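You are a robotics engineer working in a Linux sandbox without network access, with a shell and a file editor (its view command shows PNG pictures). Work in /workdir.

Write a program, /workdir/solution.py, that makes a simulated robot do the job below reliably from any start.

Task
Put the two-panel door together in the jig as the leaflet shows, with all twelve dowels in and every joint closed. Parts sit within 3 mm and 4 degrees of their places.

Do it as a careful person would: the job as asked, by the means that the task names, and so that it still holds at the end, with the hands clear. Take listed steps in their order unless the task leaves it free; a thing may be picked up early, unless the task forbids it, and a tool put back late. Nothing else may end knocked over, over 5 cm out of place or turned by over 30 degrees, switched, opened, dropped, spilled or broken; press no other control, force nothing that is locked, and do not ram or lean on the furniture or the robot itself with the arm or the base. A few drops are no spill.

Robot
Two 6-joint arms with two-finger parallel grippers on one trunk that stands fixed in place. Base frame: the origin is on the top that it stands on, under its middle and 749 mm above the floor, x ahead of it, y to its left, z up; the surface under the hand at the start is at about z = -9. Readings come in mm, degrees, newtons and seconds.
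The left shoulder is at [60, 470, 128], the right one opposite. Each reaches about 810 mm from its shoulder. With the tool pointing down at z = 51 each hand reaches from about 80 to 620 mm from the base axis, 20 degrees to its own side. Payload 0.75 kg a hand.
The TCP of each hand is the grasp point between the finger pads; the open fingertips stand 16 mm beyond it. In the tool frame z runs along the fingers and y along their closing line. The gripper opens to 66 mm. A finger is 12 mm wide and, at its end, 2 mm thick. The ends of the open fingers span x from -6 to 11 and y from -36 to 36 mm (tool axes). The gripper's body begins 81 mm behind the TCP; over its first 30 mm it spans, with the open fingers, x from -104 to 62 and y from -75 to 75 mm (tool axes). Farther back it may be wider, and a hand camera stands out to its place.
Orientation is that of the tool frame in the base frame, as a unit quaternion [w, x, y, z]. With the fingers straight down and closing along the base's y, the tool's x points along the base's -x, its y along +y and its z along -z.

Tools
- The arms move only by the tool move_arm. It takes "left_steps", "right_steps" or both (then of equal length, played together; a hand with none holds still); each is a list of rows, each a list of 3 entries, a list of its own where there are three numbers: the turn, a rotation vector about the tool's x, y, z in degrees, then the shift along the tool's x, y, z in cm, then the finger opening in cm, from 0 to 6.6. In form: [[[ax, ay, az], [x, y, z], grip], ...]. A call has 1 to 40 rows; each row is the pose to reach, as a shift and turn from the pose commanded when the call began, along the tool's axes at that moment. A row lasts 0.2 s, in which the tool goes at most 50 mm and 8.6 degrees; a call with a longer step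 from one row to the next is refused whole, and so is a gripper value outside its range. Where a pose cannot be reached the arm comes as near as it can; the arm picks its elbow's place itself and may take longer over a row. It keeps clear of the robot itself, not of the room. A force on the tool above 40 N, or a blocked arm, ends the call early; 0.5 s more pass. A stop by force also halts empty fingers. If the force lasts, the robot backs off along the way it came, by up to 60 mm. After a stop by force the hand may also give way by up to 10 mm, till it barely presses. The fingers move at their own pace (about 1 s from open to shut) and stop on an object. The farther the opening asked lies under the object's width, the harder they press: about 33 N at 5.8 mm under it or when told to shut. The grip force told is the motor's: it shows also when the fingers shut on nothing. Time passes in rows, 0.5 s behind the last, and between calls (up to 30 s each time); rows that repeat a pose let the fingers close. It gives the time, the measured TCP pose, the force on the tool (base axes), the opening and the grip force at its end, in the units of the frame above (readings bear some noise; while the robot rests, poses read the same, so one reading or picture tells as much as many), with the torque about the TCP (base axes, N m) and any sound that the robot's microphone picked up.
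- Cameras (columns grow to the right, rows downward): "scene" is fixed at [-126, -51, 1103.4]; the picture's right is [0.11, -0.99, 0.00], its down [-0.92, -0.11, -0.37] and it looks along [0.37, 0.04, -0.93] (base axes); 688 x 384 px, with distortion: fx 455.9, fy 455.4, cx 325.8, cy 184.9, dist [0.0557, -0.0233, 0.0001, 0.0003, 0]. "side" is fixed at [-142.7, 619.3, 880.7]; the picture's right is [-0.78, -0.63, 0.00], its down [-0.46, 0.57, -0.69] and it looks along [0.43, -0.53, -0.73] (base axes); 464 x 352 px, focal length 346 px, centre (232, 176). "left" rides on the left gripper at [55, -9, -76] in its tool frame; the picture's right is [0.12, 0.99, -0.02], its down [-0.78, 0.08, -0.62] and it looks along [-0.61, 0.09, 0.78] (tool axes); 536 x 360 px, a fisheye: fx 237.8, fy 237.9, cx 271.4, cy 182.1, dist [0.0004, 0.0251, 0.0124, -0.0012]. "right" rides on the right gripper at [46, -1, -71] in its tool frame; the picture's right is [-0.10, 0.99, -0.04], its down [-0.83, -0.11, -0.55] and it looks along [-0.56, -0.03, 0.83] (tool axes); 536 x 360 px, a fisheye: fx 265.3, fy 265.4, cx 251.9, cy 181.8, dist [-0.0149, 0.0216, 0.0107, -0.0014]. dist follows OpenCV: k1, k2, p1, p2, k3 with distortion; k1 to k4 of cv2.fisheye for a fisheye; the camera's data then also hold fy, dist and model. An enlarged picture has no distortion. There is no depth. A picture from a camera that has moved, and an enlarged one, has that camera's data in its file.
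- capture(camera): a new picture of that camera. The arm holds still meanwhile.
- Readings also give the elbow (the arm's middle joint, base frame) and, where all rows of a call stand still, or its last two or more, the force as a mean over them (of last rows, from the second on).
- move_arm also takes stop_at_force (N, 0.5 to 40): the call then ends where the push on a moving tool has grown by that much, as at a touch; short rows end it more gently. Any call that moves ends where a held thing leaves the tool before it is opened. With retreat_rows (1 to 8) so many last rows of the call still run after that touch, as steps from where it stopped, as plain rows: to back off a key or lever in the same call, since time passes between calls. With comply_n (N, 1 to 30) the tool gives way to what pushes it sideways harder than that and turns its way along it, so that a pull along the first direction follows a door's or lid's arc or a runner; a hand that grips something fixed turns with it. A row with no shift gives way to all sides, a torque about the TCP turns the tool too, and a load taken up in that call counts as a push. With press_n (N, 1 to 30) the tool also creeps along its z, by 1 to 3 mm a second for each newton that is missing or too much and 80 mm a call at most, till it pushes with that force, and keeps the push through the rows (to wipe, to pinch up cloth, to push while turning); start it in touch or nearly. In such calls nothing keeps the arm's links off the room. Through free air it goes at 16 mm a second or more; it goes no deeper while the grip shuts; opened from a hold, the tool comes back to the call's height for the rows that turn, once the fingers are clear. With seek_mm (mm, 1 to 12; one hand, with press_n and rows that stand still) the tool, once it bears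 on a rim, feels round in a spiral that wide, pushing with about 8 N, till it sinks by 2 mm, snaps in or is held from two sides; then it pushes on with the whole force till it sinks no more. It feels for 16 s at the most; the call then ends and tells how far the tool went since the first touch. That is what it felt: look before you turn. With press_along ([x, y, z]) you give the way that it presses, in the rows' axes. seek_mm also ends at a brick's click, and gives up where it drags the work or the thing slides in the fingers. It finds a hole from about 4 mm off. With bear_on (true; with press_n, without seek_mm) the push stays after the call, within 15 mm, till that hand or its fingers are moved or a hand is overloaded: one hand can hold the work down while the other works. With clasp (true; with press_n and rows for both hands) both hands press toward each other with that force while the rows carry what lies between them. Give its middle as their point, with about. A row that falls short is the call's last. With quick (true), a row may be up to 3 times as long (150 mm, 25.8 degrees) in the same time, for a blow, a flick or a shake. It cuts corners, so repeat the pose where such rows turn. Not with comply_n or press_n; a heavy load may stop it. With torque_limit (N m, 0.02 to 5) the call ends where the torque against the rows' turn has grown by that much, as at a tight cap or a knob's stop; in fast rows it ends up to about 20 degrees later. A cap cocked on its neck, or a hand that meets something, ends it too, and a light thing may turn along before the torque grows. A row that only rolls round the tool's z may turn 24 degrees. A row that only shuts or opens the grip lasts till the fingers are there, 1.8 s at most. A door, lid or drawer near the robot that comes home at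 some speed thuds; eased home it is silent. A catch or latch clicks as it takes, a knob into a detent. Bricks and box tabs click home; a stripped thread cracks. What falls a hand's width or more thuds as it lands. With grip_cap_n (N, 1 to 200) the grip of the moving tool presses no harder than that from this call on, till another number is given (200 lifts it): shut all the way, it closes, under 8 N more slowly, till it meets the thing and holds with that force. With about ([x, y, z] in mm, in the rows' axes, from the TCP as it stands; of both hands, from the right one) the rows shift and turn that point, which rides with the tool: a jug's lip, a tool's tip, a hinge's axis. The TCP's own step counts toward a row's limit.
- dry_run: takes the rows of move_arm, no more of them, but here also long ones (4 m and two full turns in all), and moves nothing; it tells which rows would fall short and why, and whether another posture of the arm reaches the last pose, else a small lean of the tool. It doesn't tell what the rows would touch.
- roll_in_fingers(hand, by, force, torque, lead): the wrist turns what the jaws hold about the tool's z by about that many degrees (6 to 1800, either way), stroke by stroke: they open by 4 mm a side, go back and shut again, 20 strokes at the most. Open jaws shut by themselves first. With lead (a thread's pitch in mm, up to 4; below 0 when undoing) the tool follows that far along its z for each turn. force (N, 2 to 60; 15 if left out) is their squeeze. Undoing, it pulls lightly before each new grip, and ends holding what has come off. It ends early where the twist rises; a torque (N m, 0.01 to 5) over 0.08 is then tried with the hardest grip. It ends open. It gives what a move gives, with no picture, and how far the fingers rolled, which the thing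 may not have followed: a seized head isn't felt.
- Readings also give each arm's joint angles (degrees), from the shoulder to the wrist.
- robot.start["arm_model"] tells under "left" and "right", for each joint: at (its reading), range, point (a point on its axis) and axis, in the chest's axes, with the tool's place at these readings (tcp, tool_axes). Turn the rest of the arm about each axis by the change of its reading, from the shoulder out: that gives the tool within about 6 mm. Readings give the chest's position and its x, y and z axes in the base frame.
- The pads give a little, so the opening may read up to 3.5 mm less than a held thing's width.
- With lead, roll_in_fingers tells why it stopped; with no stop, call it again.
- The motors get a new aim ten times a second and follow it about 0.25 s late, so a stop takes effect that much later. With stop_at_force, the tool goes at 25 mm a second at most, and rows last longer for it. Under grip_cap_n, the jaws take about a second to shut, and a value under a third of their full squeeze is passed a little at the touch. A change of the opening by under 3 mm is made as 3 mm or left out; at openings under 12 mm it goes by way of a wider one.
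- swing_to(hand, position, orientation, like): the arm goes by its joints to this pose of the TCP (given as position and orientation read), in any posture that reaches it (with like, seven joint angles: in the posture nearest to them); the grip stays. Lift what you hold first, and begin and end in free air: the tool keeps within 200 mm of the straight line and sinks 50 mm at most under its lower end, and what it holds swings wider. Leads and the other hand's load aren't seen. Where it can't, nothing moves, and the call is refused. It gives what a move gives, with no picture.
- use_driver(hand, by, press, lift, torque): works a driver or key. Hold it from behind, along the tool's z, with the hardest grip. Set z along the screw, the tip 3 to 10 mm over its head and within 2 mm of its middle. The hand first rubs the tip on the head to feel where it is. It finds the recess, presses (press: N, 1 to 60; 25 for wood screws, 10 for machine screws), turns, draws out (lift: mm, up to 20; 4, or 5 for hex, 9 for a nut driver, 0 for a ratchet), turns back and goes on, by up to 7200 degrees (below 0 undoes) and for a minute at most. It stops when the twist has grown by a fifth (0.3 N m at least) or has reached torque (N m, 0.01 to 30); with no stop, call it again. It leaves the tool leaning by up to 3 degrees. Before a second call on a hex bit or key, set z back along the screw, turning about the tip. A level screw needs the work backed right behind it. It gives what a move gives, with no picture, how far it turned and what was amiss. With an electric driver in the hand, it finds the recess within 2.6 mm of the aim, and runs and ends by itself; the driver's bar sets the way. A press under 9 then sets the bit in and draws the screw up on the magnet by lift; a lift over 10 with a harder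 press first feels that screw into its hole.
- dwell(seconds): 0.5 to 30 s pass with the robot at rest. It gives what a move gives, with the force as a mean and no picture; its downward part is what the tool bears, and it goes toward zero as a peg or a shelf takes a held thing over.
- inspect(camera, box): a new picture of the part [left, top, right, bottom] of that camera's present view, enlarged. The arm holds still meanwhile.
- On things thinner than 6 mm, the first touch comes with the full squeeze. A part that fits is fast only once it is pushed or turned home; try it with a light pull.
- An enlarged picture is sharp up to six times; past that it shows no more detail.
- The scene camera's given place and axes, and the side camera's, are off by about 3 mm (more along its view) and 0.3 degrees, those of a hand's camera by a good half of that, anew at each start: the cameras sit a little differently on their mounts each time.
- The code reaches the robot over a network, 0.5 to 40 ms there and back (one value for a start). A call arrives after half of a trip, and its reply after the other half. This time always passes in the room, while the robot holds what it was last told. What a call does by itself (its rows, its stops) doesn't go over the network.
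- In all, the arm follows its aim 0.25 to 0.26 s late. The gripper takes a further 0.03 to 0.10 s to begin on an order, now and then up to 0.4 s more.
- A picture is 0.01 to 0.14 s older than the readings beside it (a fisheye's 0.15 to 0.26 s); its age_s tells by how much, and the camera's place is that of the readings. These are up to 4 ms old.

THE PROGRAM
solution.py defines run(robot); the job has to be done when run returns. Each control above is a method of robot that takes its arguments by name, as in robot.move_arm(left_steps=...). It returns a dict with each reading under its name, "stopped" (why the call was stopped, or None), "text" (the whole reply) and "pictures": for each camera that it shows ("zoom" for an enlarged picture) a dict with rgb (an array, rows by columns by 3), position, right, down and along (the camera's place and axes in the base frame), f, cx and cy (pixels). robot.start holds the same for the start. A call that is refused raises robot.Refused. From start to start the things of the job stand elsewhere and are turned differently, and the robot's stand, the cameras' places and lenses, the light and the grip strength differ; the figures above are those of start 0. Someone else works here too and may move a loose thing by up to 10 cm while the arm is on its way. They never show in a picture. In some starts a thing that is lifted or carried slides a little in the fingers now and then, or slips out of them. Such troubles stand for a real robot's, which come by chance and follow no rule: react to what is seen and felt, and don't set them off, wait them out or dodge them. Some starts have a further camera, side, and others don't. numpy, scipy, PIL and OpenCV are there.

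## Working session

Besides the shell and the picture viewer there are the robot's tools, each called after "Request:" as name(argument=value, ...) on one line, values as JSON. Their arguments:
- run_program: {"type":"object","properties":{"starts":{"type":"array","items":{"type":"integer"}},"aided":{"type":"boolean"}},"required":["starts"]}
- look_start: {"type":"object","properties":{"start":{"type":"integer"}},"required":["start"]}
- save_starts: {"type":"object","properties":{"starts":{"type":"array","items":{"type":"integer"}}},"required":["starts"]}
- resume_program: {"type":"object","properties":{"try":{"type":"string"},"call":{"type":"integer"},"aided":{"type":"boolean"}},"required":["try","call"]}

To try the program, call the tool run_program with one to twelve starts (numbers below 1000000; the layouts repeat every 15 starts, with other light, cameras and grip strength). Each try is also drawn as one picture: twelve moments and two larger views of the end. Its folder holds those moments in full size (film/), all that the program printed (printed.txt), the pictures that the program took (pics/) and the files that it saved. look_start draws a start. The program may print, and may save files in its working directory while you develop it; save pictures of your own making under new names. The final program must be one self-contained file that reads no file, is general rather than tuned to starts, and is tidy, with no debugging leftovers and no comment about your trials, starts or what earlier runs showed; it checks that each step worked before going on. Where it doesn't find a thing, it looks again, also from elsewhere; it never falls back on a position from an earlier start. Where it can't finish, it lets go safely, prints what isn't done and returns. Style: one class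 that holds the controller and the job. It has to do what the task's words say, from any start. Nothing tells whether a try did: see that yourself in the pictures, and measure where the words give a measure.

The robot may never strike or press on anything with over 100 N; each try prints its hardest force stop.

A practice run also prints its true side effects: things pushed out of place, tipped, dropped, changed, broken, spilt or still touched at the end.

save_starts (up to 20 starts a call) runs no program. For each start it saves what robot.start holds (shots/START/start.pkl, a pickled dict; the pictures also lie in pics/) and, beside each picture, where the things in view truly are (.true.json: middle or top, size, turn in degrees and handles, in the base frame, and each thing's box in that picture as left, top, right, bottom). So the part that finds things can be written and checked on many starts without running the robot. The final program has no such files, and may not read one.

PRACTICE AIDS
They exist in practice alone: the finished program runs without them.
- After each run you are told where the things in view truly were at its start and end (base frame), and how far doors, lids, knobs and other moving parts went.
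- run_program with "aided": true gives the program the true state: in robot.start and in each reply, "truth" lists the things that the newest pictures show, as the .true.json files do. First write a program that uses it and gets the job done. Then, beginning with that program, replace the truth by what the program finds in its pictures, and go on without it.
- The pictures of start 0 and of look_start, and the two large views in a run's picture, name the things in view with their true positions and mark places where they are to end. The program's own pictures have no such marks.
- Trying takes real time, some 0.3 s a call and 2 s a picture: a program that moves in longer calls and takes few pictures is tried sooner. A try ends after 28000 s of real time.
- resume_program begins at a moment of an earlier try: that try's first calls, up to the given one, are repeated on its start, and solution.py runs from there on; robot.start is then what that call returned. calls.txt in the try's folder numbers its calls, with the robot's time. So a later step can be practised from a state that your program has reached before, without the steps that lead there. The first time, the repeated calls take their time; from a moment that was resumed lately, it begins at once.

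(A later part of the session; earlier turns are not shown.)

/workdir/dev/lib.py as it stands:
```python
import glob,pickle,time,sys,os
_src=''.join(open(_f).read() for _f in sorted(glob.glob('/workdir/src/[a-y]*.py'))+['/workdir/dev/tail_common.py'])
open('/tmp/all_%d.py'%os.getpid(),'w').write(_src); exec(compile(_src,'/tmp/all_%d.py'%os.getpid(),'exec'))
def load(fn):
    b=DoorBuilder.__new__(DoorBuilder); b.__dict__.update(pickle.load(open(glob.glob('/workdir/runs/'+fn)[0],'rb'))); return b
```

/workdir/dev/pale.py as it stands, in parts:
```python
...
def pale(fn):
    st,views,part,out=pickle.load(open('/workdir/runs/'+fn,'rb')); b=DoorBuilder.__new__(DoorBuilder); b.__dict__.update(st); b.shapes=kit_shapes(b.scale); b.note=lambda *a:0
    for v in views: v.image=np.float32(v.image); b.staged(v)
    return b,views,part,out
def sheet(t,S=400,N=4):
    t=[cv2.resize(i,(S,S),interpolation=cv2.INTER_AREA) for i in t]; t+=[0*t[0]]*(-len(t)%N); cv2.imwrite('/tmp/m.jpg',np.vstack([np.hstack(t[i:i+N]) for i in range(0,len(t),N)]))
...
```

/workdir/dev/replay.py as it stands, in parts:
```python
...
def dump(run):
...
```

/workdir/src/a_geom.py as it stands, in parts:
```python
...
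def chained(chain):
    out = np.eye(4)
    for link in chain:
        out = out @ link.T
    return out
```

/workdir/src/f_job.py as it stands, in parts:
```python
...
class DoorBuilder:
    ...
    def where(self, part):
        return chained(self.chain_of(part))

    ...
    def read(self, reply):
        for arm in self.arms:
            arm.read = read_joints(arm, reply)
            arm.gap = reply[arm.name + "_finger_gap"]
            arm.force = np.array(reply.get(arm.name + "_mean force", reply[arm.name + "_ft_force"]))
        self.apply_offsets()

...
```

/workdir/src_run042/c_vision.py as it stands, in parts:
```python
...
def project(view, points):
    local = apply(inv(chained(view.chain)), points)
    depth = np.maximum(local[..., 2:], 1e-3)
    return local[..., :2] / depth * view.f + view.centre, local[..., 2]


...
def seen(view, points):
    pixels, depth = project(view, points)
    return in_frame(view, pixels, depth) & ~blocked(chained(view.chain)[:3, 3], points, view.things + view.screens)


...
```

```bash
cd /workdir && cat src/g_plan.py src/e_grasps.py; cat dev/tail_job.py dev/tail_common.py dev/build.sh dev/pale.py
```

```text
    # ------------------------------------------------------------ choosing grasps

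    def grasps(self, arm, kind):
        half = HALVES[kind] * self.scale
        boxes, out = boxed([(plain_shape(half), np.eye(4))]), []
        for grasp in grasp_fan(kind, half, self.scale):
            hand = hand_of(arm, grasp.width)
            if distances(apply(grasp.T, hand.points[hand.pads > 0]), boxes).min() > 9:
                out.append(grasp)
        return out

    def cheapest(self, arm, tools, gap, rise, boxes, least=1.0):
        """Of these tool poses, the cost and index of the one that is best come down to from rise above.

        After setbacks the costs are blurred, so that other ways get their turn.
        """
        options = []
        for index, tool in enumerate(tools):
            ends = [joints_for(arm, shift(z=height) @ tool, 4 * DEG * (least < 1)) for height in (0, rise)]
            if ends[0] is not None and ends[1] is not None and reach_of(*ends) < 100 + 3 * rise:
                blur = self.rng.uniform(0, min(self.setbacks, 3) / 2)
                options.append((3 * max(strain(q) for q in ends) + 0.02 * (ends[0][3:] ** 2).sum() + blur, index, ends))
        best = (np.inf, 0)
        for cost, index, (low, high) in sorted(options, key=lambda option: option[0]):
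            room = np.inf
            for share in (0, 0.3, 1):
                if room > least and cost < best[0]:
                    room = min(room, clearance(arm, low + (high - low) * share, gap, boxes))
            if least < room < np.inf:
                best = min(best, (cost + 2 / max(room, 1) + max(1 - room, 0) / 2, index))
        return best

    def set_down(self, arm, grasp, seat, boxes):
        """The cost of setting a part into its seat with this grasp, and the symmetry to use."""
        short = 3.0 * (seat.kind == "dowel")
        tools = [shift(z=short) @ self.door.T @ seat.T @ twin @ grasp.T for twin in SYMMETRIES[seat.kind]]
        cost, index = self.cheapest(arm, tools, opened(grasp.width), seat.depth + HOVER - short, boxes, grasp.least)
        if seat.kind == "dowel":
            cost = 1.5 * cost + 4 * (1 + tools[index][2, 2])
        elif cost < np.inf:
            away = joints_for(arm, tools[index] @ shift(z=-grasp.back))
            cost += 8 * (away is None or clearance(arm, away, opened(grasp.width), boxes) < 22 + 3 * grasp.least)
        return cost + 2 * grasp.cost, SYMMETRIES[seat.kind][index]

    @staticmethod
    def grasp_of(part):
        """The grasp in which a part is held. It has to do with less room than one that can still be chosen."""
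        return changed(part.holder.grasp, T=inv(part.T), cost=0, least=-3.0 * (part.kind == "dowel"))

    def meeting(self, part, holds):
        """The cost and pose of the best place to pass a part between two (arm, grasp) holds."""
        holds = sorted(holds, key=lambda hold: hold[0].name)
        options = []
        for frame in meeting_poses(*[grasp.T for _, grasp in holds]):
            angles = [joints_for(arm, frame @ grasp.T @ shift(z=-back)) for arm, grasp in holds for back in (0, grasp.back)]
            if all(q is not None for q in angles) and max(reach_of(*angles[:2]), reach_of(*angles[2:])) < 260:
                wrists = sum(0.02 * (q[3:] ** 2).sum() for q in angles[::2])
                pivoting = sum((np.cross(grasp.T[:3, 3] + 10 * grasp.T[:3, 2], frame[2, :3]) @ grasp.T[:3, 1]
                                * WEIGHTS[part.kind] / 60) ** 2 for _, grasp in holds)
                options.append((sum(strain(q) for q in angles) / 2 + wrists + pivoting + frame[2, 3] / 1000, frame, angles))
        boxes = self.obstacles(holds[0][0], skip=[part], alone=True, wary=True)
        for cost, frame, angles in sorted(options, key=lambda option: option[0])[:30]:
            if all(clearance(arm, near, opened(grasp.width), boxes, self.load_points(part, inv(grasp.T))) > 22
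                   and clearance(arm, back, opened(grasp.width), boxes) > 18
                   for (arm, grasp), near, back in zip(holds, angles[::2], angles[1::2])):
                return cost, frame
        return np.inf, None

    def relays(self, part, starts, goals):
        """Ways to pass a part from a start hold to a goal hold of the other arm, the cheap ones first."""
        pairs = [(start.cost + goal.cost, start, goal) for start in starts for goal in goals if start.arm is not goal.arm]
        for cost, start, goal in sorted(pairs, key=lambda pair: pair[0])[:3000]:
            takes = [changed(goal.grasp, T=twin @ goal.grasp.T) for twin in SYMMETRIES[part.kind]]
            takes = [take for take in takes if take.T[:3, 2] @ start.grasp.T[:3, 2] < 0.6]
            for take in sorted(takes, key=lambda take: take.T[:3, 2] @ start.grasp.T[:3, 2]
                               + 0.3 * abs(take.T[:3, 1] @ start.grasp.T[:3, 1]))[:4]:
                room = hands_apart(start.arm, start.grasp, goal.arm, take)
                if room > (2 if part.kind == "dowel" else 10):
                    effort, frame = self.meeting(part, [(start.arm, start.grasp), (goal.arm, take)])
                    if frame is not None:
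                        yield Rec(cost=cost + effort + 2 + 5 / (room + 5), start=start, take=take, frame=frame)

    def holds(self, part):
        """The ways to hold a part that can be had at once: the present one, or all that take it where it lies."""
        if part.holder:
            return [Rec(arm=part.holder, grasp=self.grasp_of(part), cost=0)]
        # The fingertips may come to rest on what a fallen dowel lies on.
        found, give = [], shift(z=6 * (part.kind == "dowel" and abs(self.where(part)[2, 2]) < 0.7))
        for arm in self.arms:
            boxes = self.obstacles(arm, skip=[part], alone=True)
            for grasp in self.grasps(arm, part.kind):
                tools = [self.where(part) @ twin @ grasp.T for twin in SYMMETRIES[part.kind]]
                tools = [tool for tool in tools if tool[2, 2] < -0.4]
                cost, index = self.cheapest(arm, [give @ tool for tool in tools], opened(grasp.width), grasp.rise, boxes, grasp.least)
                if cost < np.inf:
                    hold = changed(grasp, T=inv(self.where(part)) @ tools[index], least=1.0)
                    found.append(Rec(arm=arm, grasp=hold, cost=cost + grasp.cost))
        return found

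    def hold_for(self, part, goal):
        """The best hold with which one hand moves a part from where it is to a pose close by."""
        holds = self.holds(part)
        for hold in holds:
            boxes = self.obstacles(hold.arm, skip=[part], alone=True)
            hold.cost += self.cheapest(hold.arm, [goal @ hold.grasp.T], opened(hold.grasp.width), STANDOFF, boxes)[0]
        if all(hold.cost == np.inf for hold in holds):
            raise RuntimeError(f"no hand can get at the {part.kind}")
        return min(holds, key=lambda hold: hold.cost)

    def plan(self, part, seat):
        """The next move that brings a part nearer to its seat: a hold to start from and, maybe, a hand-over; or None."""
        starts, goals, spares, plans = [hold for hold in self.holds(part) if hold.grasp.cost < LIFTABLE], [], [], []
        for arm in self.arms:
            boxes = self.obstacles(arm, skip=[part], alone=True)
            plans += [Rec(cost=start.cost + self.set_down(arm, start.grasp, seat, boxes)[0], start=start, take=None)
                      for start in starts if start.arm is arm]
            for grasp in self.grasps(arm, part.kind):
                if grasp.cost < LIFTABLE:
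                    spares.append(Rec(arm=arm, grasp=grasp, cost=grasp.cost + 10))
                    goals.append(Rec(arm=arm, grasp=grasp, cost=self.set_down(arm, grasp, seat, boxes)[0]))
        goals = [goal for goal in goals if goal.cost < np.inf]
        plans = [plan for plan in plans if plan.cost < np.inf]
        if not plans or min(plan.cost for plan in plans) > 3 + 4 * part.passes:
            plans += itertools.islice(self.relays(part, starts, goals), 6)
        if not plans and goals:
            plans += itertools.islice(self.relays(part, starts, spares), 6)
        return min(plans, key=lambda plan: plan.cost, default=None)

    def seats(self):
        """The leaflet's steps. A seat has a pose in the door, a depth and a sway, which a rail shares with its top dowels."""
        outer, rail, pin = np.mean(HOLES[1:]), 2 * STILE[2] + RAIL[2], DOWEL[2]
        holes = (HOLES[0], -HOLES[0], HOLES[2], HOLES[1], -HOLES[1], -HOLES[2])
        steps = [("stile", 0, STILE[2], JIG_TOP - JIG_FLOOR, None)]
        steps += [("dowel", x, rail - RAIL[2], pin, None) for x in holes]
        steps += [("twin", 0, rail, pin, None), ("rail", -outer, rail, pin, None), ("rail", outer, rail, pin, rz(np.pi))]
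        steps += [("panel", x, rail - RAIL[2] - GROOVE_DEPTH + PANEL[2], 2 * RAIL[2] + GROOVE_DEPTH, None)
                  for x in (outer / 2, -outer / 2)]
        steps += [("dowel", x, rail + RAIL[2] + pin - RAIL_HOLE, RAIL_HOLE, None) for x in holes]
        steps += [("stile", 0, 2 * rail - STILE[2], 2 * pin - RAIL_HOLE, rx(np.pi))]
        seats = [Rec(kind=kind, T=pose(rotation, np.array([x, 0, z]) * self.scale), depth=depth * self.scale,
                     number=number, sway=node(np.eye(4)), part=None, height=np.inf, moves=0, pressed=False, done=False)
                 for number, (kind, x, z, depth, rotation) in enumerate(steps)]
        for seat in seats[12:18]:
            seat.sway = min(seats[7:10], key=lambda under: abs(under.T - seat.T)[0, 3]).sway
        return seats
# ---------------------------------------------------------------- ways to hold the parts

HALF_TURNS = [pose(turn(axis * np.pi)) for axis in (0 * EX, EX, EY, EZ)]
SYMMETRIES = dict(stile=HALF_TURNS[::3], rail=HALF_TURNS[:2], twin=HALF_TURNS, panel=HALF_TURNS,
                  dowel=[flip @ pose(rz(k * np.pi / 6)) for flip in HALF_TURNS[:2] for k in range(12)])

# Closing axis, axis of the face that the fingers come over, places along it, most tilt, depth, cost.
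# A grasp that costs LIFTABLE or more only serves to shift a part on the table.
LIFTABLE = 5.0
STANDOFF = 45.0
RAIL_FANS = [(0, 1, (0, 30, 55, 75), 60, 11.3, 0.3), (0, 1, (0, 40), 30, 8.5, 1.5), (1, 2, (0,), 60, 26, 0.0),
             (1, 2, (0,), 30, 45, 0.0), (1, 0, (0, 40), 15, 24, 0.3)]
FANS = dict(stile=[(2, 1, (0, 30, 60, 90), 30, 11.3, 0.3), (2, 1, (0, 45, 130, 180), 45, 9, 1.0),
                   (2, 1, (0, 50, 125), 30, 4.5, LIFTABLE), (1, 2, (0, 30, 60), 30, 25, 0.0)],
            rail=RAIL_FANS, twin=RAIL_FANS,
            panel=[(1, 2, (0, 25), 60, depth, 0.0) for depth in (26, 42, 58)] + [(1, 0, (0, 40), 30, 45, 0.3)],
            dowel=[(1, 2, (0,), 45, 13.5, 0.0), (1, 0, (10,), 30, 6.5, 1.0)])


def grasp_fan(kind, half, k):
    """Poses of the tool in a part's frame, one of each set that the part's symmetry makes alike.

    Each comes with the least room that it needs, and with how far the hand must rise or go back to be clear.
    """
    found = {}
    for closing, facing, places, most, depth, cost in FANS[kind]:
        along = np.eye(3)[3 - closing - facing]
        for flip, side, way, place, tilt in itertools.product(*[(1, -1)] * 3, places, np.arange(-most, most + 1, 15) * DEG):
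            across, outward = np.eye(3)[closing] * flip, np.eye(3)[facing] * side
            axes = np.c_[np.cross(outward, across), across, -outward] @ ry(tilt)
            tip = outward * (half[facing] - depth * k + 5.5 * abs(np.sin(tilt))) + along * way * place * k
            pad = tip + along * (along @ axes[:, 2]) * 4
            tool = pose(axes, pad - axes @ FINGERTIP)
            key = min(tuple(((twin @ tool).ravel() + 0.00123).round(1)) for twin in SYMMETRIES[kind])
            price = cost + 0.7 * tilt ** 2 + pad @ pad * (WEIGHTS[kind] / 60) ** 2
            found.setdefault(key, Rec(T=tool, width=2 * half[closing], cost=price, least=1.0 if cost < LIFTABLE else -2.5,
                                      rise=max(depth + 22, STANDOFF), back=max((depth + 20) / np.cos(tilt), STANDOFF)))
    return list(found.values())


def opened(width):
    """How far the fingers stand open before and after they hold something this wide."""
    return min(width * 1.1 + 11, WIDE_OPEN)


def hands_apart(arm, grasp, partner, other_grasp):
    """The room between two hands that hold the same part, also as either of them draws back."""
    hands = [(hand_of(a, opened(g.width)), g.T) for a, g in ((arm, grasp), (partner, other_grasp))]
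    least = np.inf
    for (hand, frame), obstacle in (hands, hands[::-1]):
        boxes = boxed([obstacle])
        for back in (0, 30):
            least = min(least, (distances(apply(frame @ shift(z=-back), hand.points), boxes) - 2 * hand.pads).min())
            if least < 0:
                return least
    return least


def meeting_poses(left_tool, right_tool):
    """Poses of a part between the arms at which each wrist is on its own side; the tools are in the part's frame."""
    wrists = [apply(tool, -HAND * EZ) for tool in (left_tool, right_tool)]
    middle = (left_tool[:3, 3] + right_tool[:3, 3]) / 2
    across = unit(wrists[0] - wrists[1])
    ahead = unit(np.cross(across, wrists[0] - middle + 5 * left_tool[:3, 0]))
    back = inv(pose(np.c_[ahead, across, np.cross(ahead, across)], middle))
    return [pose(ry(swing), (x, 0, z)) @ back for swing in np.arange(12) * np.pi / 6
            for x in (230, 300) for z in (220, 300, 380, 450)]


RESUME=None; UNTIL=99; FIX=AFTER=lambda b:0; SKIP=(); PATIENCE=99; DROPS=lambda rng:{}
def one(x): return ' '.join(str(x).replace('[','[ ').replace(']',' ]').split()).replace('[ ','[').replace(' ]',']').replace('-0. ','0 ').replace('. ',' ')
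LOG=open('log.txt','w')
def log(*a,**k): print(*a,**k,file=LOG,flush=True)
RAW=open('raw.pkl','wb')
def boxdraw(im,view,frame,half):
    c=project(view,apply(frame,block(-half,half).corners))[0]
    for i,j in itertools.combinations(range(8),2):
        if bin(i^j).count('1')==1: cv2.line(im,tuple(c[i].astype(int)),tuple(c[j].astype(int)),(0,0,255),1)
    return im
class Dev(DoorBuilder):
    def play(s,arm,aims,**o):
        a0,r0=arm.aim,arm.read; out=DoorBuilder.play(s,arm,aims,**o)
        pickle.dump(dict(n=s.robot.n,arm=arm.name,by=[sys._getframe(i).f_code.co_name for i in (1,2)],a0=a0,r0=r0,aims=np.array(aims),r=arm.read,off=arm.offsets,f=arm.force,held=arm.held and (arm.held.kind,arm.held.T),gap=arm.gap,stop=out,wear=arm.wear),RAW); RAW.flush(); return out
    def follow(s,arm,path,step):
        if arm.held and s.drops.get(s.now) and sys._getframe(1).f_code.co_name=='go':
            s.drops[s.now]-=1; rows=paced(arm,path,step); k=int(s.drng.integers(1,len(rows)+1))
            s.play(arm,s.aims(arm,rows[:k])); log('\nDROP #%d'%s.robot.n,arm.held.kind,one(s.where(arm.held)[:3,3].round()))
            for g in (arm.gap+14,0): s.read(s.robot.move_arm(**{arm.name+'_steps':[[[0,0,0],[0,0,0],g/10]]*4}))
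            s.check_grips(); s.drops[s.now]+=0; raise RuntimeError('drop failed')
        DoorBuilder.follow(s,arm,path,step)
    def state(s): return {k:v for k,v in s.__dict__.items() if k not in('robot','shapes')}
    def save(s):
        pickle.dump(s.state(),open('ck_%d.pkl'%s.robot.n,'wb')); log('ck%d'%s.robot.n,end=' ')
    def advance(s,seat): DoorBuilder.advance(s,seat); s.save()
    def regroup(s,seat): s.save(); DoorBuilder.regroup(s,seat); s.save()
    def anchor(s,arm,aim):
        r0=arm.read; DoorBuilder.anchor(s,arm,aim); log('A%s%s'%(one(offset_between(links(arm,r0).tool,links(arm,arm.read).tool)[:3].round()),'!'*bool(arm.wear)),end=' ')
        pickle.dump(dict(n=s.robot.n,arm=arm.name,by=['anchor',''],r=arm.read,f=arm.force,gap=arm.gap,held=None),RAW)
    def palest(s,views,part,frames):
        out=DoorBuilder.palest(s,views,part,frames)
        pickle.dump((s.state(),[changed(v,image=np.float16(v.image),nearness=None,pale=None,things=[]) for v in views],part,out),open('pale_%d.pkl'%s.robot.n,'wb'))
        cv2.imwrite('%04d_pale.jpg'%s.robot.n,np.hstack([cv2.resize(boxdraw(draw(v,traces=[]),v,out[1],HALVES[part.kind]*s.scale+2),(536,536)) for v in views]))
        log('\n#%d'%s.robot.n,'pale',len(views),views[0].arm and views[0].arm.name,'%.2f'%out[0],one(eul(out[1]).round()),end=' '); return out
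    def restock(s,views,part):
        if part.kind in('stile','rail','twin'): log('grooves',one(np.array(s.grooves(views,part))),end=' ')
        DoorBuilder.restock(s,views,part); log('\nFOUND',part.kind,one(eul(s.where(part)).round()),part.seat and part.seat.number,end=' ')
    def note(s,tag,*a):
        if tag=='setback': log('\nSETBACK #%d'%s.robot.n,sys.exc_info()[1],[f.name for f in traceback.extract_tb(sys.exc_info()[2])][2:])
        n=s.robot.n
        if tag=='move':
            if s.now!=a[0].number: log('\n== %d %s t=%.0f'%(a[0].number,a[0].kind,s.robot.t),end=' ')
            s.now=a[0].number; assert s.setbacks<=PATIENCE
        if tag=='stir': log('%.0f/%.0f%s'%(a[2],a[0].force[2],one(a[1].round(1))),end=' ')
        elif tag=='feet':
            if sys._getframe(2).f_code.co_name!='restock': log('feet',one(a[0].round(1)),end=' ')
        elif tag=='mate': log('m%d'%(a[0]*100),end=' ')
        elif tag=='roll':
            g=agreement([a[0]],a[1],8); log('r%s%d'%(a[1].kind[0],g*100),end=' ')
            if g<.7: cv2.imwrite('%04d_roll.jpg'%n,draw(a[0]))
        elif tag=='standing': log('stands',one(a[0].round(1)),end=' ')
        elif tag=='settled':
            views,part,start,trials=a; f=sys._getframe(2)
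            while f.f_code.co_name.startswith('settle'): f=f.f_back
            tag=f.f_code.co_name
            cv2.imwrite('%04d_%s.jpg'%(n,tag),np.hstack([cv2.resize(draw(v),(536,536)) for v in views]))
            log('\n#%d'%n,tag,'%.2f'%agreement(views,part),one(np.array([t[0] for t in trials])),'d',one(tw(twist_between(start,part.T)).round(1)),end=' ')
def run(robot):
    t0=time.time()
    if RESUME:
        b=Dev.__new__(Dev); b.setbacks=0; b.__dict__.update(pickle.load(open('/workdir/runs/%s/ck_%d.pkl'%RESUME,'rb'))); b.robot=Proxy(robot,RESUME[1]); b.shapes=kit_shapes(b.scale)
        for p in b.parts: p.__dict__.update({**dict(doubts=0,missing=False,strayed=False,home=p.T),**vars(p)})
        for i,t in enumerate(b.steps): t.number=i; t.moves=0
    else: b=Dev(Proxy(robot))
    b.now=-1; b.drng=np.random.default_rng(int(abs(b.overhead['position'][0])*1000)+int(os.path.basename(os.getcwd())[:3])); b.drops=DROPS(b.drng)
    try:
        if not RESUME:
            vs,ov=b.take_stock(); b.steps=b.seats(); b.save(); log('scale %.3f'%b.scale,one(np.array([support(fit([v],[(node(np.eye(4)),spread(1,1)),(v.chain[0],spread(.01,.001))],(3,)).traces)[0] for v in vs+ov])))
            cv2.imwrite('stock.jpg',np.hstack([cv2.resize(draw(b.staged(v)),(536,536)) for v in vs+ov])); del vs,ov
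        FIX(b)
        for t in b.steps: t.done=bool(t.done and t.part) or t.number>=UNTIL or t.number in SKIP
        if b.missing(): b.regroup(next(t for t in b.steps if not t.done))
        b.assemble()
        AFTER(b)
        b.stand_clear()
    except Exception:
        print(traceback.format_exc()[-100:]); log(traceback.format_exc()); b.save()
        for c in ('scene','left','right'): cv2.imwrite('fail_%s.jpg'%c,b.robot.capture(camera=c)['pictures'][c]['rgb'][...,::-1])
    pickle.dump(b.robot.tr,open('truth.pkl','wb'))
    print('done %d real %.0f cpu %.0f'%(sum(bool(s.done and s.part) for s in b.steps),time.time()-t0,time.process_time()))

# ---- development harness
import pickle, time, os, traceback, sys
np.set_printoptions(precision=2,suppress=True,linewidth=200)
def draw(view,k=1,traces=None):
    if traces is None:
        traces=traces_of([view],[],8)
        for t in traces: find_edges(t,3); match_edges(t,1.5)
    im=cv2.resize(view.image.clip(0,255).astype(np.uint8),None,fx=k,fy=k,interpolation=cv2.INTER_CUBIC)[...,::-1].copy()
    for t in traces:
        if t.view is view:
            for p,g,w in zip(t.pixels,t.gap,t.weight):
                cv2.circle(im,tuple((((p+.5)*k-.5)*16).round().astype(int)),16,(0,255,0) if abs(g)<1.3 and w>.05 else (0,0,255),-1,cv2.LINE_AA,4)
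    return im
def eul(T): return np.r_[T[:3,3],Rotation.from_matrix(T[:3,:3]).as_euler('ZYX',degrees=True)]
def tw(t): return t/spread(1,1)
class Proxy:
    def __init__(s,robot,n=0,keep=False): s.r=robot; s.n=n; s.start=robot.start; s.Refused=robot.Refused; s.log=[] if keep else None; s.t=0; s.tr=[]; s.truth=robot.start.get('truth')
    def __getattr__(s,name):
        f=getattr(s.r,name)
        def call(**kw):
            r=f(**kw); s.n+=1; s.t=r.get('t',s.t); s.truth=r.get('truth',s.truth); s.last=r
            for th in r.get('truth') or []:
                k=th['name']; c=np.array(th.get('centre',[0,0,0]),float); s.tr.append((s.n,k,c,th.get('yaw'),th.get('tilt')))
            if s.log is not None: s.log.append((name,kw,r))
            extra=[l for l in r['text'].split('\n') if any(w in l.lower() for w in('sound','heard','click','thud','short','stopp','microph'))]
            if extra: print('   #%d'%s.n,' | '.join(extra)[:260])
            return r
        return call
class Replay:
    Refused=ValueError
    def __init__(s,fn): d=pickle.load(open(fn,'rb')); s.start=d['start']; s.log=d['log']; s.i=0
    def __getattr__(s,name):
        def call(**kw):
            n,k,r=s.log[s.i]; s.i+=1; assert n==name,(n,name); return r
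        return call
#!/bin/bash
cd /workdir; cat src/[a-y]*.py dev/tail_common.py dev/tail_$1.py > solution.py; shift; for l in "$@"; do echo "$l" >> solution.py; done; python3 -m py_compile solution.py
exec(open('/workdir/dev/lib.py').read()); exec(open('/workdir/dev/raw.py').read())
def boxdraw(im,view,frame,half):
    c=project(view,apply(frame,block(-half,half).corners))[0]
    for i,j in itertools.combinations(range(8),2):
        if bin(i^j).count('1')==1: cv2.line(im,tuple(c[i].astype(int)),tuple(c[j].astype(int)),(0,0,255),1)
    return im
def pale(fn):
    st,views,part,out=pickle.load(open('/workdir/runs/'+fn,'rb')); b=DoorBuilder.__new__(DoorBuilder); b.__dict__.update(st); b.shapes=kit_shapes(b.scale); b.note=lambda *a:0
    for v in views: v.image=np.float32(v.image); b.staged(v)
    return b,views,part,out
def sheet(t,S=400,N=4):
    t=[cv2.resize(i,(S,S),interpolation=cv2.INTER_AREA) for i in t]; t+=[0*t[0]]*(-len(t)%N); cv2.imwrite('/tmp/m.jpg',np.vstack([np.hstack(t[i:i+N]) for i in range(0,len(t),N)]))
def grey(v): return np.dstack([np.uint8(v.pale*150+100)]*3)
```

```bash
cd /workdir && cat dev/r.sh; for s in 130 131 132 133 135 136 137 138; do echo "--- $s"; grep -a -E "^DROP|^FOUND|^SETBACK" runs/044_start$s/log.txt | cut -c1-110; ls runs/044_start$s | grep -c pale_; done; ls runs/044_start130/pics | head -5; ls runs/044_start130/pics | wc -l; du -sh runs; df -h /workdir | tail -1
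```

```text
#!/bin/bash
# r.sh RUN_startK : recovery lines of the log
grep -E 'DROP|pale|seek|FOUND|SETBACK|^==|^ck|#[0-9]+ (take|hand_over)' /workdir/runs/$1/log.txt | grep -v 'slipped out' | sed -E 's/ \[[-0-9. ]+\] d \[[-0-9. ]+\]//; s/ck[0-9]+ ?//g; s/A\[[^]]*\]!? ?//g; s/-?[0-9]+\/-?[0-9]+\[[^]]*\] ?//g; s/\[.(advance|regroup).*//; s/ t=[0-9]+//; s/None //; s/feet.*//' | tr '\n' ' ' | sed 's/== /\n== /g; s/  */ /g'; echo
--- 130
DROP #106 dowel [298 -55 114.]
SETBACK #108 the dowel has slipped out of the right hand ['advance', 'put', 'travel', 'go', 'follow', 'check_g
FOUND dowel [282 55 39 95 -87 0.] None ck145 
SETBACK #151 a dowel is not where it was ['advance', 'pick', 'take', 'vouch']
SETBACK #152 a dowel is not where it was ['advance', 'pick', 'take', 'vouch']
6
--- 131
DROP #130 dowel [218 -220 89.]
SETBACK #132 the dowel has slipped out of the right hand ['advance', 'put', 'travel', 'go', 'follow', 'check_g
FOUND dowel [403 129 -1 78 -83 -0.] None ck176 
DROP #224 dowel [270 -128 100.]
SETBACK #226 the dowel has slipped out of the right hand ['advance', 'put', 'travel', 'go', 'follow', 'check_g
FOUND dowel [367 -223 2 146 -75 180.] None ck314 
DROP #390 twin [324 198 108.]
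SETBACK #392 the twin has slipped out of the left hand ['advance', 'hand_over', 'travel', 'go', 'follow', 'che
FOUND twin [346 214 18 32 -1 -88.] None ck417 
DROP #486 panel [212 -5 297.]
SETBACK #488 drop failed ['advance', 'hand_over', 'travel', 'go', 'follow']
27
--- 132
DROP #109 dowel [231 -71 139.]
SETBACK #111 the dowel has slipped out of the right hand ['advance', 'put', 'travel', 'go', 'follow', 'check_g
FOUND dowel [296 204 10 -84 -77 -180.] None ck135 
DROP #215 dowel [378 -67 182.]
SETBACK #217 the dowel has slipped out of the right hand ['advance', 'put', 'travel', 'go', 'follow', 'check_g
FOUND dowel [474 -324 16 87 -60 0.] None ck287 
DROP #340 twin [261 448 50.]
SETBACK #342 the twin has slipped out of the left hand ['advance', 'hand_over', 'travel', 'go', 'follow', 'che
FOUND twin [260 448 4 -85 0 90.] None ck364 
DROP #428 panel [475 -277 358.]
SETBACK #430 the panel has slipped out of the right hand ['advance', 'hand_over', 'travel', 'go', 'follow', 'c
FOUND panel [646 22 -7 -17 1 90.] None ck481 
31
--- 133
DROP #123 dowel [254 -132 105.]
SETBACK #125 the dowel has slipped out of the right hand ['advance', 'put', 'travel', 'go', 'follow', 'check_g
FOUND dowel [182 -160 -1 -68 -90 -0.] None ck153 
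DROP #230 dowel [279 -177 105.]
SETBACK #232 the dowel has slipped out of the right hand ['advance', 'put', 'travel', 'go', 'follow', 'check_g
FOUND dowel [220 -201 0 26 -90 0.] None ck260 
SETBACK #275 the dowel is not in the fingers ['advance', 'pick', 'take', 'close_on']
DROP #380 twin [279 22 184.]
SETBACK #382 the twin has slipped out of the left hand ['advance', 'put', 'travel', 'go', 'follow', 'check_gri
FOUND twin [357 61 39 110 -7 -75.] None ck404 
DROP #460 panel [328 -177 321.]
SETBACK #462 the panel has slipped out of the right hand ['advance', 'hand_over', 'travel', 'go', 'follow', 'c
FOUND panel [471 -217 16 10 14 90.] None ck484 
12
--- 135
DROP #122 dowel [280 -101 107.]
SETBACK #124 the dowel has slipped out of the right hand ['advance', 'put', 'travel', 'go', 'follow', 'check_g
FOUND dowel [328 142 37 86 -88 -0.] None ck240 
SETBACK #248 the dowel is not in the fingers ['advance', 'pick', 'take', 'close_on']
SETBACK #258 the dowel is not in the fingers ['advance', 'pick', 'take', 'close_on']
23
--- 136
DROP #57 stile [232 8 207.]
SETBACK #59 the stile has slipped out of the right hand ['advance', 'hand_over', 'travel', 'go', 'follow', 'ch
FOUND stile [129 -50 14 40 -3 -93.] None ck81 
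DROP #146 dowel [279 -71 102.]
SETBACK #148 the dowel has slipped out of the right hand ['advance', 'put', 'travel', 'go', 'follow', 'check_g
FOUND dowel [287 -165 43 85 -90 180.] None ck228 
SETBACK #233 a dowel is not where it was ['advance', 'pick', 'take', 'vouch']
SETBACK #239 the dowel is not in the fingers ['advance', 'pick', 'take', 'close_on']
19
--- 137
DROP #124 dowel [315 -84 96.]
SETBACK #126 the dowel has slipped out of the right hand ['advance', 'put', 'travel', 'go', 'follow', 'check_g
FOUND dowel [320 158 11 -85 -68 180.] None ck261 
DROP #352 dowel [267 -241 118.]
SETBACK #354 the dowel has slipped out of the right hand ['advance', 'put', 'travel', 'go', 'follow', 'check_g
FOUND dowel [258 -261 -6 -108 -90 0.] None ck421 
DROP #496 twin [318 -20 160.]
SETBACK #498 the twin has slipped out of the left hand ['advance', 'put', 'travel', 'go', 'follow', 'check_gri
SETBACK #535 the twin cannot be found ['regroup', 'seek']
SETBACK #572 the twin cannot be found ['regroup', 'seek']
60
--- 138
DROP #132 dowel [207 -245 73.]
SETBACK #134 the dowel has slipped out of the right hand ['advance', 'put', 'travel', 'go', 'follow', 'check_g
FOUND dowel [288 11 38 95 -63 -180.] None ck160 
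SETBACK #164 a dowel is not where it was ['advance', 'pick', 'take', 'vouch']
SETBACK #171 the dowel is not in the fingers ['advance', 'pick', 'take', 'close_on']
3
000_left.json
000_left.png
000_right.json
000_right.png
000_scene.json
128
13G	runs
/dev/vda        252G   16G   66G  20% /
```

```bash
cd /workdir && cat > /tmp/t1.py <<'E'
import pickle,numpy as np,re
np.set_printoptions(precision=0,suppress=True)
for s in (130,131,132,133,135,136,137,138):
    tr=pickle.load(open(f'runs/044_start{s}/truth.pkl','rb'))
    log=open(f'runs/044_start{s}/log.txt').read()
    drops=[int(m) for m in re.findall(r'DROP #(\d+) dowel',log)]
    for d in drops:
        before={};after={}
        for n,k,c,y,t in tr:
            if 'dowel' in k:
                if n<=d: before[k]=c
                elif k not in after: after[k]=(n,c,y,t)
        for k in after:
            if k in before and np.linalg.norm(before[k]-after[k][1])>8: print(s,d,k,before[k],after[k])
print(tr[0])
E
python3 /tmp/t1.py
```

```text
130 106 fluted dowel [ 272. -281.   17.] (107, array([435., -56.,  -1.]), 35.0, 90)
131 130 fluted dowel [ 232. -423.   16.] (131, array([ 231., -236.,   -3.]), -152.0, 90)
131 224 fluted dowel [ 232. -423.   16.] (225, array([ 231., -236.,   -3.]), -152.0, 90)
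132 109 fluted dowel [ 316. -312.   12.] (110, array([232., -77.,  22.]), -73.0, 2)
132 215 fluted dowel [ 316. -312.   12.] (216, array([232., -77.,  22.]), -73.0, 1)
133 123 fluted dowel [ 243. -362.   21.] (124, array([ 189., -159.,    2.]), -158.0, 90)
133 230 fluted dowel [ 241. -391.   21.] (231, array([ 227., -200.,    2.]), -64.0, 90)
135 122 fluted dowel [ 251. -355.   12.] (123, array([ 261., -110.,   -6.]), -24.0, 90)
136 146 fluted dowel [ 228. -321.   21.] (147, array([247., -72.,   7.]), -86.0, 108)
137 124 fluted dowel [ 278. -357.   12.] (125, array([314., -83.,  54.]), -75.0, 7)
137 352 fluted dowel [ 278. -357.   12.] (353, array([312., -84.,  53.]), -76.0, 18)
138 132 fluted dowel [ 236. -321.   19.] (133, array([ 198., -205.,    0.]), 164.0, 90)
(1, 'door stile', array([378.,   1.,   6.]), -92.0, 90)
```

```bash
cd /workdir && cat > dev/dow.py <<'E'
exec(open('/workdir/dev/pale.py').read())
import glob,re,os
def strays(run,b,n):
    tr=pickle.load(open(f'/workdir/runs/{run}/truth.pkl','rb'))
    known=np.array([b.where(p)[:3,3] for p in b.parts if p.kind=='dowel' and not p.missing])
    log=open(f'/workdir/runs/{run}/log.txt').read()
    d=max([int(m) for m in re.findall(r'DROP #(\d+) dowel',log) if int(m)<n])
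    out=[]
    for m,k,c,y,t in sorted(tr,key=lambda r:abs(r[0]-n)):
        if k=='fluted dowel' and m>d+1 and np.linalg.norm(known-c,axis=1).min()>14 and abs(m-n)<25 and all(np.linalg.norm(c-o[0])>20 for o in out): out.append((c,y,t,m))
    return out
def files(): return sorted([f[len('/workdir/runs/'):] for f in glob.glob('/workdir/runs/04[4-9]*/pale_*.pkl')],key=lambda f:(f.split('/')[0],int(re.findall(r'\d+',f)[-1])))
E
cat > /tmp/t2.py <<'E'
exec(open('/workdir/dev/dow.py').read())
rows=[]
for f in files():
    b,views,part,out=pale(f)
    if part.kind!='dowel': continue
    n=int(re.findall(r'\d+',f)[-1]); st=strays(f.split('/')[0],b,n)
    vis=[[int(seen(v,s[0][None]+[0,0,6])[0]) for v in views] for s in st]
    rows.append((f,[(s[0],s[1],s[2]) for s in st],vis,len(views)))
    print(f[9:-4],len(views),'h' if views[0].arm else 's','f%.1f'%(views[0].f/np.linalg.norm(chained(views[0].chain)[:3,3]-out[1][:3,3])),'%.2f'%out[0],'d',[int(np.linalg.norm((s[0]-out[1][:3,3])[:2])) for s in st],str(vis).replace(' ',''),end=' | ')
pickle.dump(rows,open('/tmp/dow.pkl','wb'))
E
python3 /tmp/t2.py
```

```text
130/pale_120 1 s f1.2 1.00 d [314] [[1]] | 130/pale_127 3 s f2.0 0.90 d [323] [[0,0,0]] | 130/pale_133 6 s f2.0 0.91 d [323] [[0,0,0,0,0,0]] | 130/pale_134 1 s f1.0 0.85 d [172] [[0]] | 130/pale_139 3 s f2.0 0.75 d [187] [[0,0,0]] | 130/pale_145 6 s f2.0 0.84 d [187] [[0,0,0,0,0,0]] | 131/pale_146 1 s f1.1 0.92 d [111] [[1]] | 131/pale_154 3 s f2.0 0.74 d [110] [[1,0,0]] | 131/pale_161 6 s f2.0 0.77 d [111, 172, 69] [[1,0,0,0,0,0],[0,0,0,0,0,0],[1,0,0,0,0,0]] | 131/pale_162 1 s f1.0 1.21 d [371, 445, 236, 142] [[0],[0],[0],[1]] | 131/pale_170 3 s f2.0 0.48 d [371, 445, 237, 143] [[0,0,0],[0,0,0],[0,0,0],[1,0,0]] | 131/pale_176 6 s f2.0 0.29 d [402, 476, 267, 171, 171] [[0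,0,0,0,0,0],[0,0,0,0,0,0],[0,0,0,0,0,0],[1,0,0,1,0,0],[0,0,0,1,0,0]] | 131/pale_238 1 s f1.1 0.96 d [364, 216] [[1],[1]] | 131/pale_246 3 s f2.1 0.77 d [365, 216] [[0,0,0],[0,0,0]] | 131/pale_253 6 s f2.1 0.71 d [366, 218] [[0,0,0,0,0,0],[0,0,0,0,0,0]] | 131/pale_254 1 s f1.1 1.43 d [435, 379] [[0],[0]] | 131/pale_260 3 s f2.0 0.05 d [464, 407] [[0,0,0],[0,0,0]] | 131/pale_261 1 s f1.1 1.43 d [445, 389] [[0],[0]] | 131/pale_266 3 s f1.9 0.07 d [452, 400] [[0,0,0],[0,0,0]] | 131/pale_267 1 s f1.0 0.94 d [365, 216] [[0],[1]] | 131/pale_272 3 s f2.1 0.72 d [365, 217] [[0,0,0],[0,0,0]] | 131/pale_278 6 s f2.1 0.67 d [365, 216] [[0,0,0,0,0,0],[0,0,0,0,0,0]] | 131/pale_279 1 s f1.1 0.91 d [220, 355] [[0],[0]] | 131/pale_284 3 s f1.9 0.29 d [221, 356] [[0,0,0],[0,0,0]] | 131/pale_290 6 s f1.9 0.21 d [221, 355] [[0,0,0,0,0,0],[0,0,0,0,0,0]] | 131/pale_292 1 h f2.2 0.30 d [367, 485] [[0],[0]] | 131/pale_298 3 s f1.8 0.09 d [371, 490] [[0,0,0],[0,0,0]] | 131/pale_299 1 s f1.1 0.99 d [141, 222] [[0],[0]] | 131/pale_306 3 s f2.0 0.33 d [141, 222, 221, 295, 225] [[0,0,0],[0,0,0],[0,0,0],[0,0,0],[0,0,0]] | 131/pale_314 6 s f2.0 0.17 d [141, 223, 221, 296, 226] [[0,0,0,0,0,0],[0,0,0,0,0,0],[0,0,0,0,0,0],[0,0,0,0,0,0],[0,0,0,0,0,0]] | 132/pale_123 1 s f1.1 0.68 d [288, 490, 174] [[1],[1],[1]] | 132/pale_129 3 s f2.6 0.73 d [283, 485, 170] [[0,0,0],[0,0,0],[0,0,0]] | 132/pale_135 6 s f2.6 0.52 d [282, 485, 170] [[0,0,0,0,0,0],[0,0,0,0,0,0],[0,0,0,0,0,0]] | 132/pale_229 1 s f1.0 0.86 d [341, 241] [[1],[1]] | 132/pale_235 3 s f2.4 0.29 d [340, 240] [[0,0,0],[0,0,0]] | 132/pale_241 6 s f2.4 0.30 d [340, 240] [[0,0,0,0,0,0],[0,0,0,0,0,0]] | 132/pale_242 1 s f1.3 1.43 d [402, 237] [[0],[0]] | 132/pale_247 3 s f2.5 0.48 d [391, 235] [[0,0,0],[0,0,0]] | 132/pale_253 6 s f2.4 0.24 d [390, 240] [[0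,0,0,0,0,0],[0,0,0,0,0,0]] | 132/pale_254 1 s f1.0 0.68 d [126, 140] [[1],[0]] | 132/pale_260 3 s f2.6 0.45 d [122, 144] [[1,0,0],[0,0,0]] | 132/pale_266 6 s f2.7 0.70 d [123, 144] [[1,0,0,1,0,0],[0,0,0,0,0,0]] | 132/pale_270 1 h f2.8 0.22 d [343, 303] [[0],[0]] | 132/pale_276 3 s f2.4 0.14 d [318, 247, 150, 352] [[0,0,0],[0,0,0],[0,0,0],[0,0,0]] | 132/pale_277 1 s f1.0 0.85 d [340, 241, 195, 360] [[0],[0],[1],[0]] | 132/pale_282 3 s f2.4 0.30 d [342, 242, 195, 362] [[0,0,0],[0,0,0],[0,0,0],[0,0,0]] | 132/pale_287 6 s f2.4 0.36 d [343, 248, 189, 365] [[0,0,0,0,0,0],[0,0,0,0,0,0],[0,0,0,0,0,0],[0,0,0,0,0,0]] | 133/pale_136 1 s f1.0 0.86 d [5] [[1]] | 133/pale_144 3 s f1.9 0.62 d [6, 5, 170] [[1,1,1],[1,0,1],[1,0,0]] | 133/pale_153 6 s f1.9 0.59 d [6, 5, 170, 203] [[1,1,1,1,1,1],[1,0,1,1,0,1],[1,0,0,0,0,0],[0,0,0,0,0,0]] | 133/pale_243 1 s f1.0 0.86 d [6] [[1]] | 133/pale_253 3 s f1.9 0.65 d [6] [[1,1,1]] | 133/pale_260 6 s f1.9 0.64 d [6] [[1,1,1,1,1,1]] | 135/pale_135 1 s f1.2 0.37 d [264] [[1]] | 135/pale_143 3 s f2.6 0.41 d [269] [[0,0,0]] | 135/pale_149 6 s f2.6 0.20 d [271] [[0,0,0,0,0,0]] | 135/pale_150 1 s f1.2 0.27 d [219] [[0]] | 135/pale_156 3 s f2.6 0.17 d [219] [[0,0,0]] | 135/pale_162 6 s f2.6 0.14 d [216] [[0,0,0,0,0,0]] | 135/pale_163 1 s f1.2 1.43 d [439] [[0]] | 135/pale_170 3 s f2.4 0.16 d [437] [[0,0,0]] | 135/pale_176 6 s f2.4 0.15 d [435] [[0,0,0,0,0,0]] | 135/pale_177 1 s f1.2 0.48 d [54] [[0]] | 135/pale_182 3 s f2.5 0.17 d [53] [[1,0,1]] | 135/pale_188 6 s f2.5 0.14 d [54] [[1,0,1,1,1,1]] | 135/pale_189 1 s f1.1 1.23 d [648] [[0]] | 135/pale_196 3 s f2.3 0.09 d [630] [[0,0,0]] | 135/pale_197 1 s f1.2 0.56 d [303] [[0]] | 135/pale_203 3 s f2.4 0.21 d [302] [[0,0,0]] | 135/pale_211 6 s f2.4 0.25 d [302] [[0,0,0,0,0,0]] | 135/pale_212 1 s f1.2 0.22 d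 [71] [[0]] | 135/pale_220 3 s f2.5 0.18 d [68] [[0,0,0]] | 135/pale_228 6 s f2.5 0.17 d [68] [[0,0,0,0,0,0]] | 135/pale_229 1 s f1.2 0.29 d [264] [[0]] | 135/pale_234 3 s f2.6 0.63 d [258] [[0,0,0]] | 135/pale_240 6 s f2.6 0.65 d [259] [[0,0,0,0,0,0]] | 136/pale_160 1 s f1.3 0.86 d [101] [[1]] | 136/pale_167 3 s f2.7 0.48 d [102] [[1,0,0]] | 136/pale_174 6 s f2.7 0.53 d [94] [[1,0,0,1,0,0]] | 136/pale_175 1 s f1.3 0.59 d [430] [[0]] | 136/pale_180 3 s f2.4 0.00 d [431] [[0,0,0]] | 136/pale_181 1 s f1.4 1.43 d [429] [[0]] | 136/pale_186 3 s f2.4 0.00 d [431] [[0,0,0]] | 136/pale_187 1 s f1.2 0.87 d [272] [[0]] | 136/pale_193 3 s f2.8 0.17 d [258] [[0,0,0]] | 136/pale_201 6 s f2.8 0.20 d [257] [[0,0,0,0,0,0]] | 136/pale_202 1 s f1.3 1.04 d [265] [[0]] | 136/pale_208 3 s f2.7 0.80 d [256] [[0,0,0]] | 136/pale_215 6 s f2.7 0.63 d [263] [[0,0,0,0,0,0]] | 136/pale_216 1 s f1.3 0.72 d [111] [[0]] | 136/pale_222 3 s f2.7 0.77 d [100] [[1,0,0]] | 136/pale_228 6 s f2.7 0.55 d [99] [[1,0,0,0,0,0]] | 137/pale_138 1 s f1.0 0.84 d [294] [[1]] | 137/pale_145 3 s f1.8 0.29 d [296] [[0,0,0]] | 137/pale_151 6 s f1.8 0.30 d [294] [[0,0,0,0,0,0]] | 137/pale_152 1 s f1.1 1.43 d [342] [[0]] | 137/pale_159 3 s f1.7 0.42 d [359] [[0,0,0]] | 137/pale_165 6 s f1.7 0.23 d [346] [[0,0,0,0,0,0]] | 137/pale_166 1 s f1.0 0.66 d [113] [[0]] | 137/pale_173 3 s f1.9 0.53 d [107] [[0,0,1]] | 137/pale_178 6 s f1.9 0.45 d [107] [[0,0,1,0,0,0]] | 137/pale_179 1 s f1.2 0.91 d [232] [[0]] | 137/pale_184 3 s f1.9 0.62 d [225] [[0,0,0]] | 137/pale_190 6 s f1.9 0.64 d [228] [[0,0,0,0,0,0]] | 137/pale_191 1 s f1.0 0.91 d [401] [[0]] | 137/pale_196 3 s f1.8 0.38 d [375] [[0,0,0]] | 137/pale_204 6 s f1.8 0.32 d [374] [[0,0,0,0,0,0]] | 137/pale_205 1 s f1.0 0.74 d [115] [[0]] | 137/pale_212 3 s f1.9 0.38 d [108] [[0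,0,0]] | 137/pale_220 6 s f1.9 0.39 d [107] [[0,0,0,0,0,0]] | 137/pale_224 1 h f2.6 1.01 d [481] [[0]] | 137/pale_232 3 s f1.7 0.00 d [524] [[0,0,0]] | 137/pale_233 1 s f1.1 0.75 d [208] [[0]] | 137/pale_239 3 s f1.8 0.43 d [209] [[0,0,0]] | 137/pale_246 6 s f1.8 0.46 d [209, 432] [[0,0,0,0,0,0],[0,0,0,0,0,0]] | 137/pale_247 1 s f1.2 0.53 d [242, 495, 177] [[0],[0],[0]] | 137/pale_254 3 s f1.8 0.26 d [239, 491, 174] [[0,0,0],[0,0,0],[1,0,0]] | 137/pale_261 6 s f1.9 0.60 d [231, 483, 166] [[0,0,0,0,0,0],[0,0,0,0,0,0],[1,0,0,1,0,0]] | 137/pale_367 1 s f1.0 0.87 d [294, 200] [[1],[1]] | 137/pale_373 3 s f1.8 0.29 d [296, 201] [[0,0,0],[0,0,0]] | 137/pale_379 6 s f1.8 0.30 d [294, 200] [[0,0,0,0,0,0],[0,0,0,0,0,0]] | 137/pale_380 1 s f1.0 1.36 d [326, 489] [[1],[0]] | 137/pale_386 3 s f1.7 0.54 d [354, 525] [[0,0,0],[0,0,0]] | 137/pale_392 6 s f1.7 0.27 d [358, 529] [[0,0,0,0,0,0],[0,0,0,0,0,0]] | 137/pale_393 1 s f1.0 0.31 d [345, 413] [[0],[0]] | 137/pale_400 3 s f1.9 0.35 d [332, 402] [[0,0,0],[0,0,0]] | 137/pale_406 6 s f1.9 0.06 d [329, 401] [[0,0,0,0,0,0],[0,0,0,0,0,0]] | 137/pale_409 1 h f2.9 0.08 d [245, 205, 205] [[0],[0],[0]] | 137/pale_410 1 s f1.0 0.65 d [184, 3, 2, 185] [[0],[1],[1],[0]] | 137/pale_415 3 s f1.9 0.49 d [185, 2, 2, 185, 263] [[0,0,0],[1,1,1],[1,0,1],[0,0,0],[0,0,0]] | 137/pale_421 6 s f1.9 0.49 d [185, 2, 2, 186, 264] [[0,0,0,0,0,0],[1,1,1,0,1,1],[1,0,1,1,1,1],[0,0,0,0,0,0],[0,0,0,0,0,0]] | 138/pale_146 1 s f1.1 0.77 d [224] [[1]] | 138/pale_153 3 s f2.0 0.53 d [232] [[0,0,0]] | 138/pale_160 6 s f2.0 0.66 d [230] [[0,0,0,0,0,0]] | 
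```

```bash
cd /workdir && cat >> dev/dow.py <<'E'
FIRST=['044_start%s.pkl'%s for s in '130/pale_120 131/pale_146 131/pale_238 132/pale_123 132/pale_229 133/pale_136 133/pale_243 135/pale_135 136/pale_160 137/pale_138 137/pale_367 138/pale_146'.split()]
E
cat > /tmp/t3.py <<'E'
exec(open('/workdir/dev/dow.py').read())
rows={r[0]:r for r in pickle.load(open('/tmp/dow.pkl','rb'))}
t=[]
for f in FIRST:
    b,views,part,out=pale(f); v=views[0]; im=np.uint8(v.image.clip(0,255))[...,::-1].copy()
    for c,y,tl in rows[f][1]: cv2.circle(im,tuple(project(v,c)[0].astype(int)),32,(0,0,255),1)
    t.append(im)
print([i.shape for i in t])
sheet(t,400,4)
E
python3 /tmp/t3.py
```

```text
[(382, 688, 3), (382, 688, 3), (382, 688, 3), (382, 688, 3), (382, 688, 3), (382, 688, 3), (382, 688, 3), (382, 688, 3), (382, 688, 3), (382, 688, 3), (382, 688, 3), (382, 688, 3)]
```

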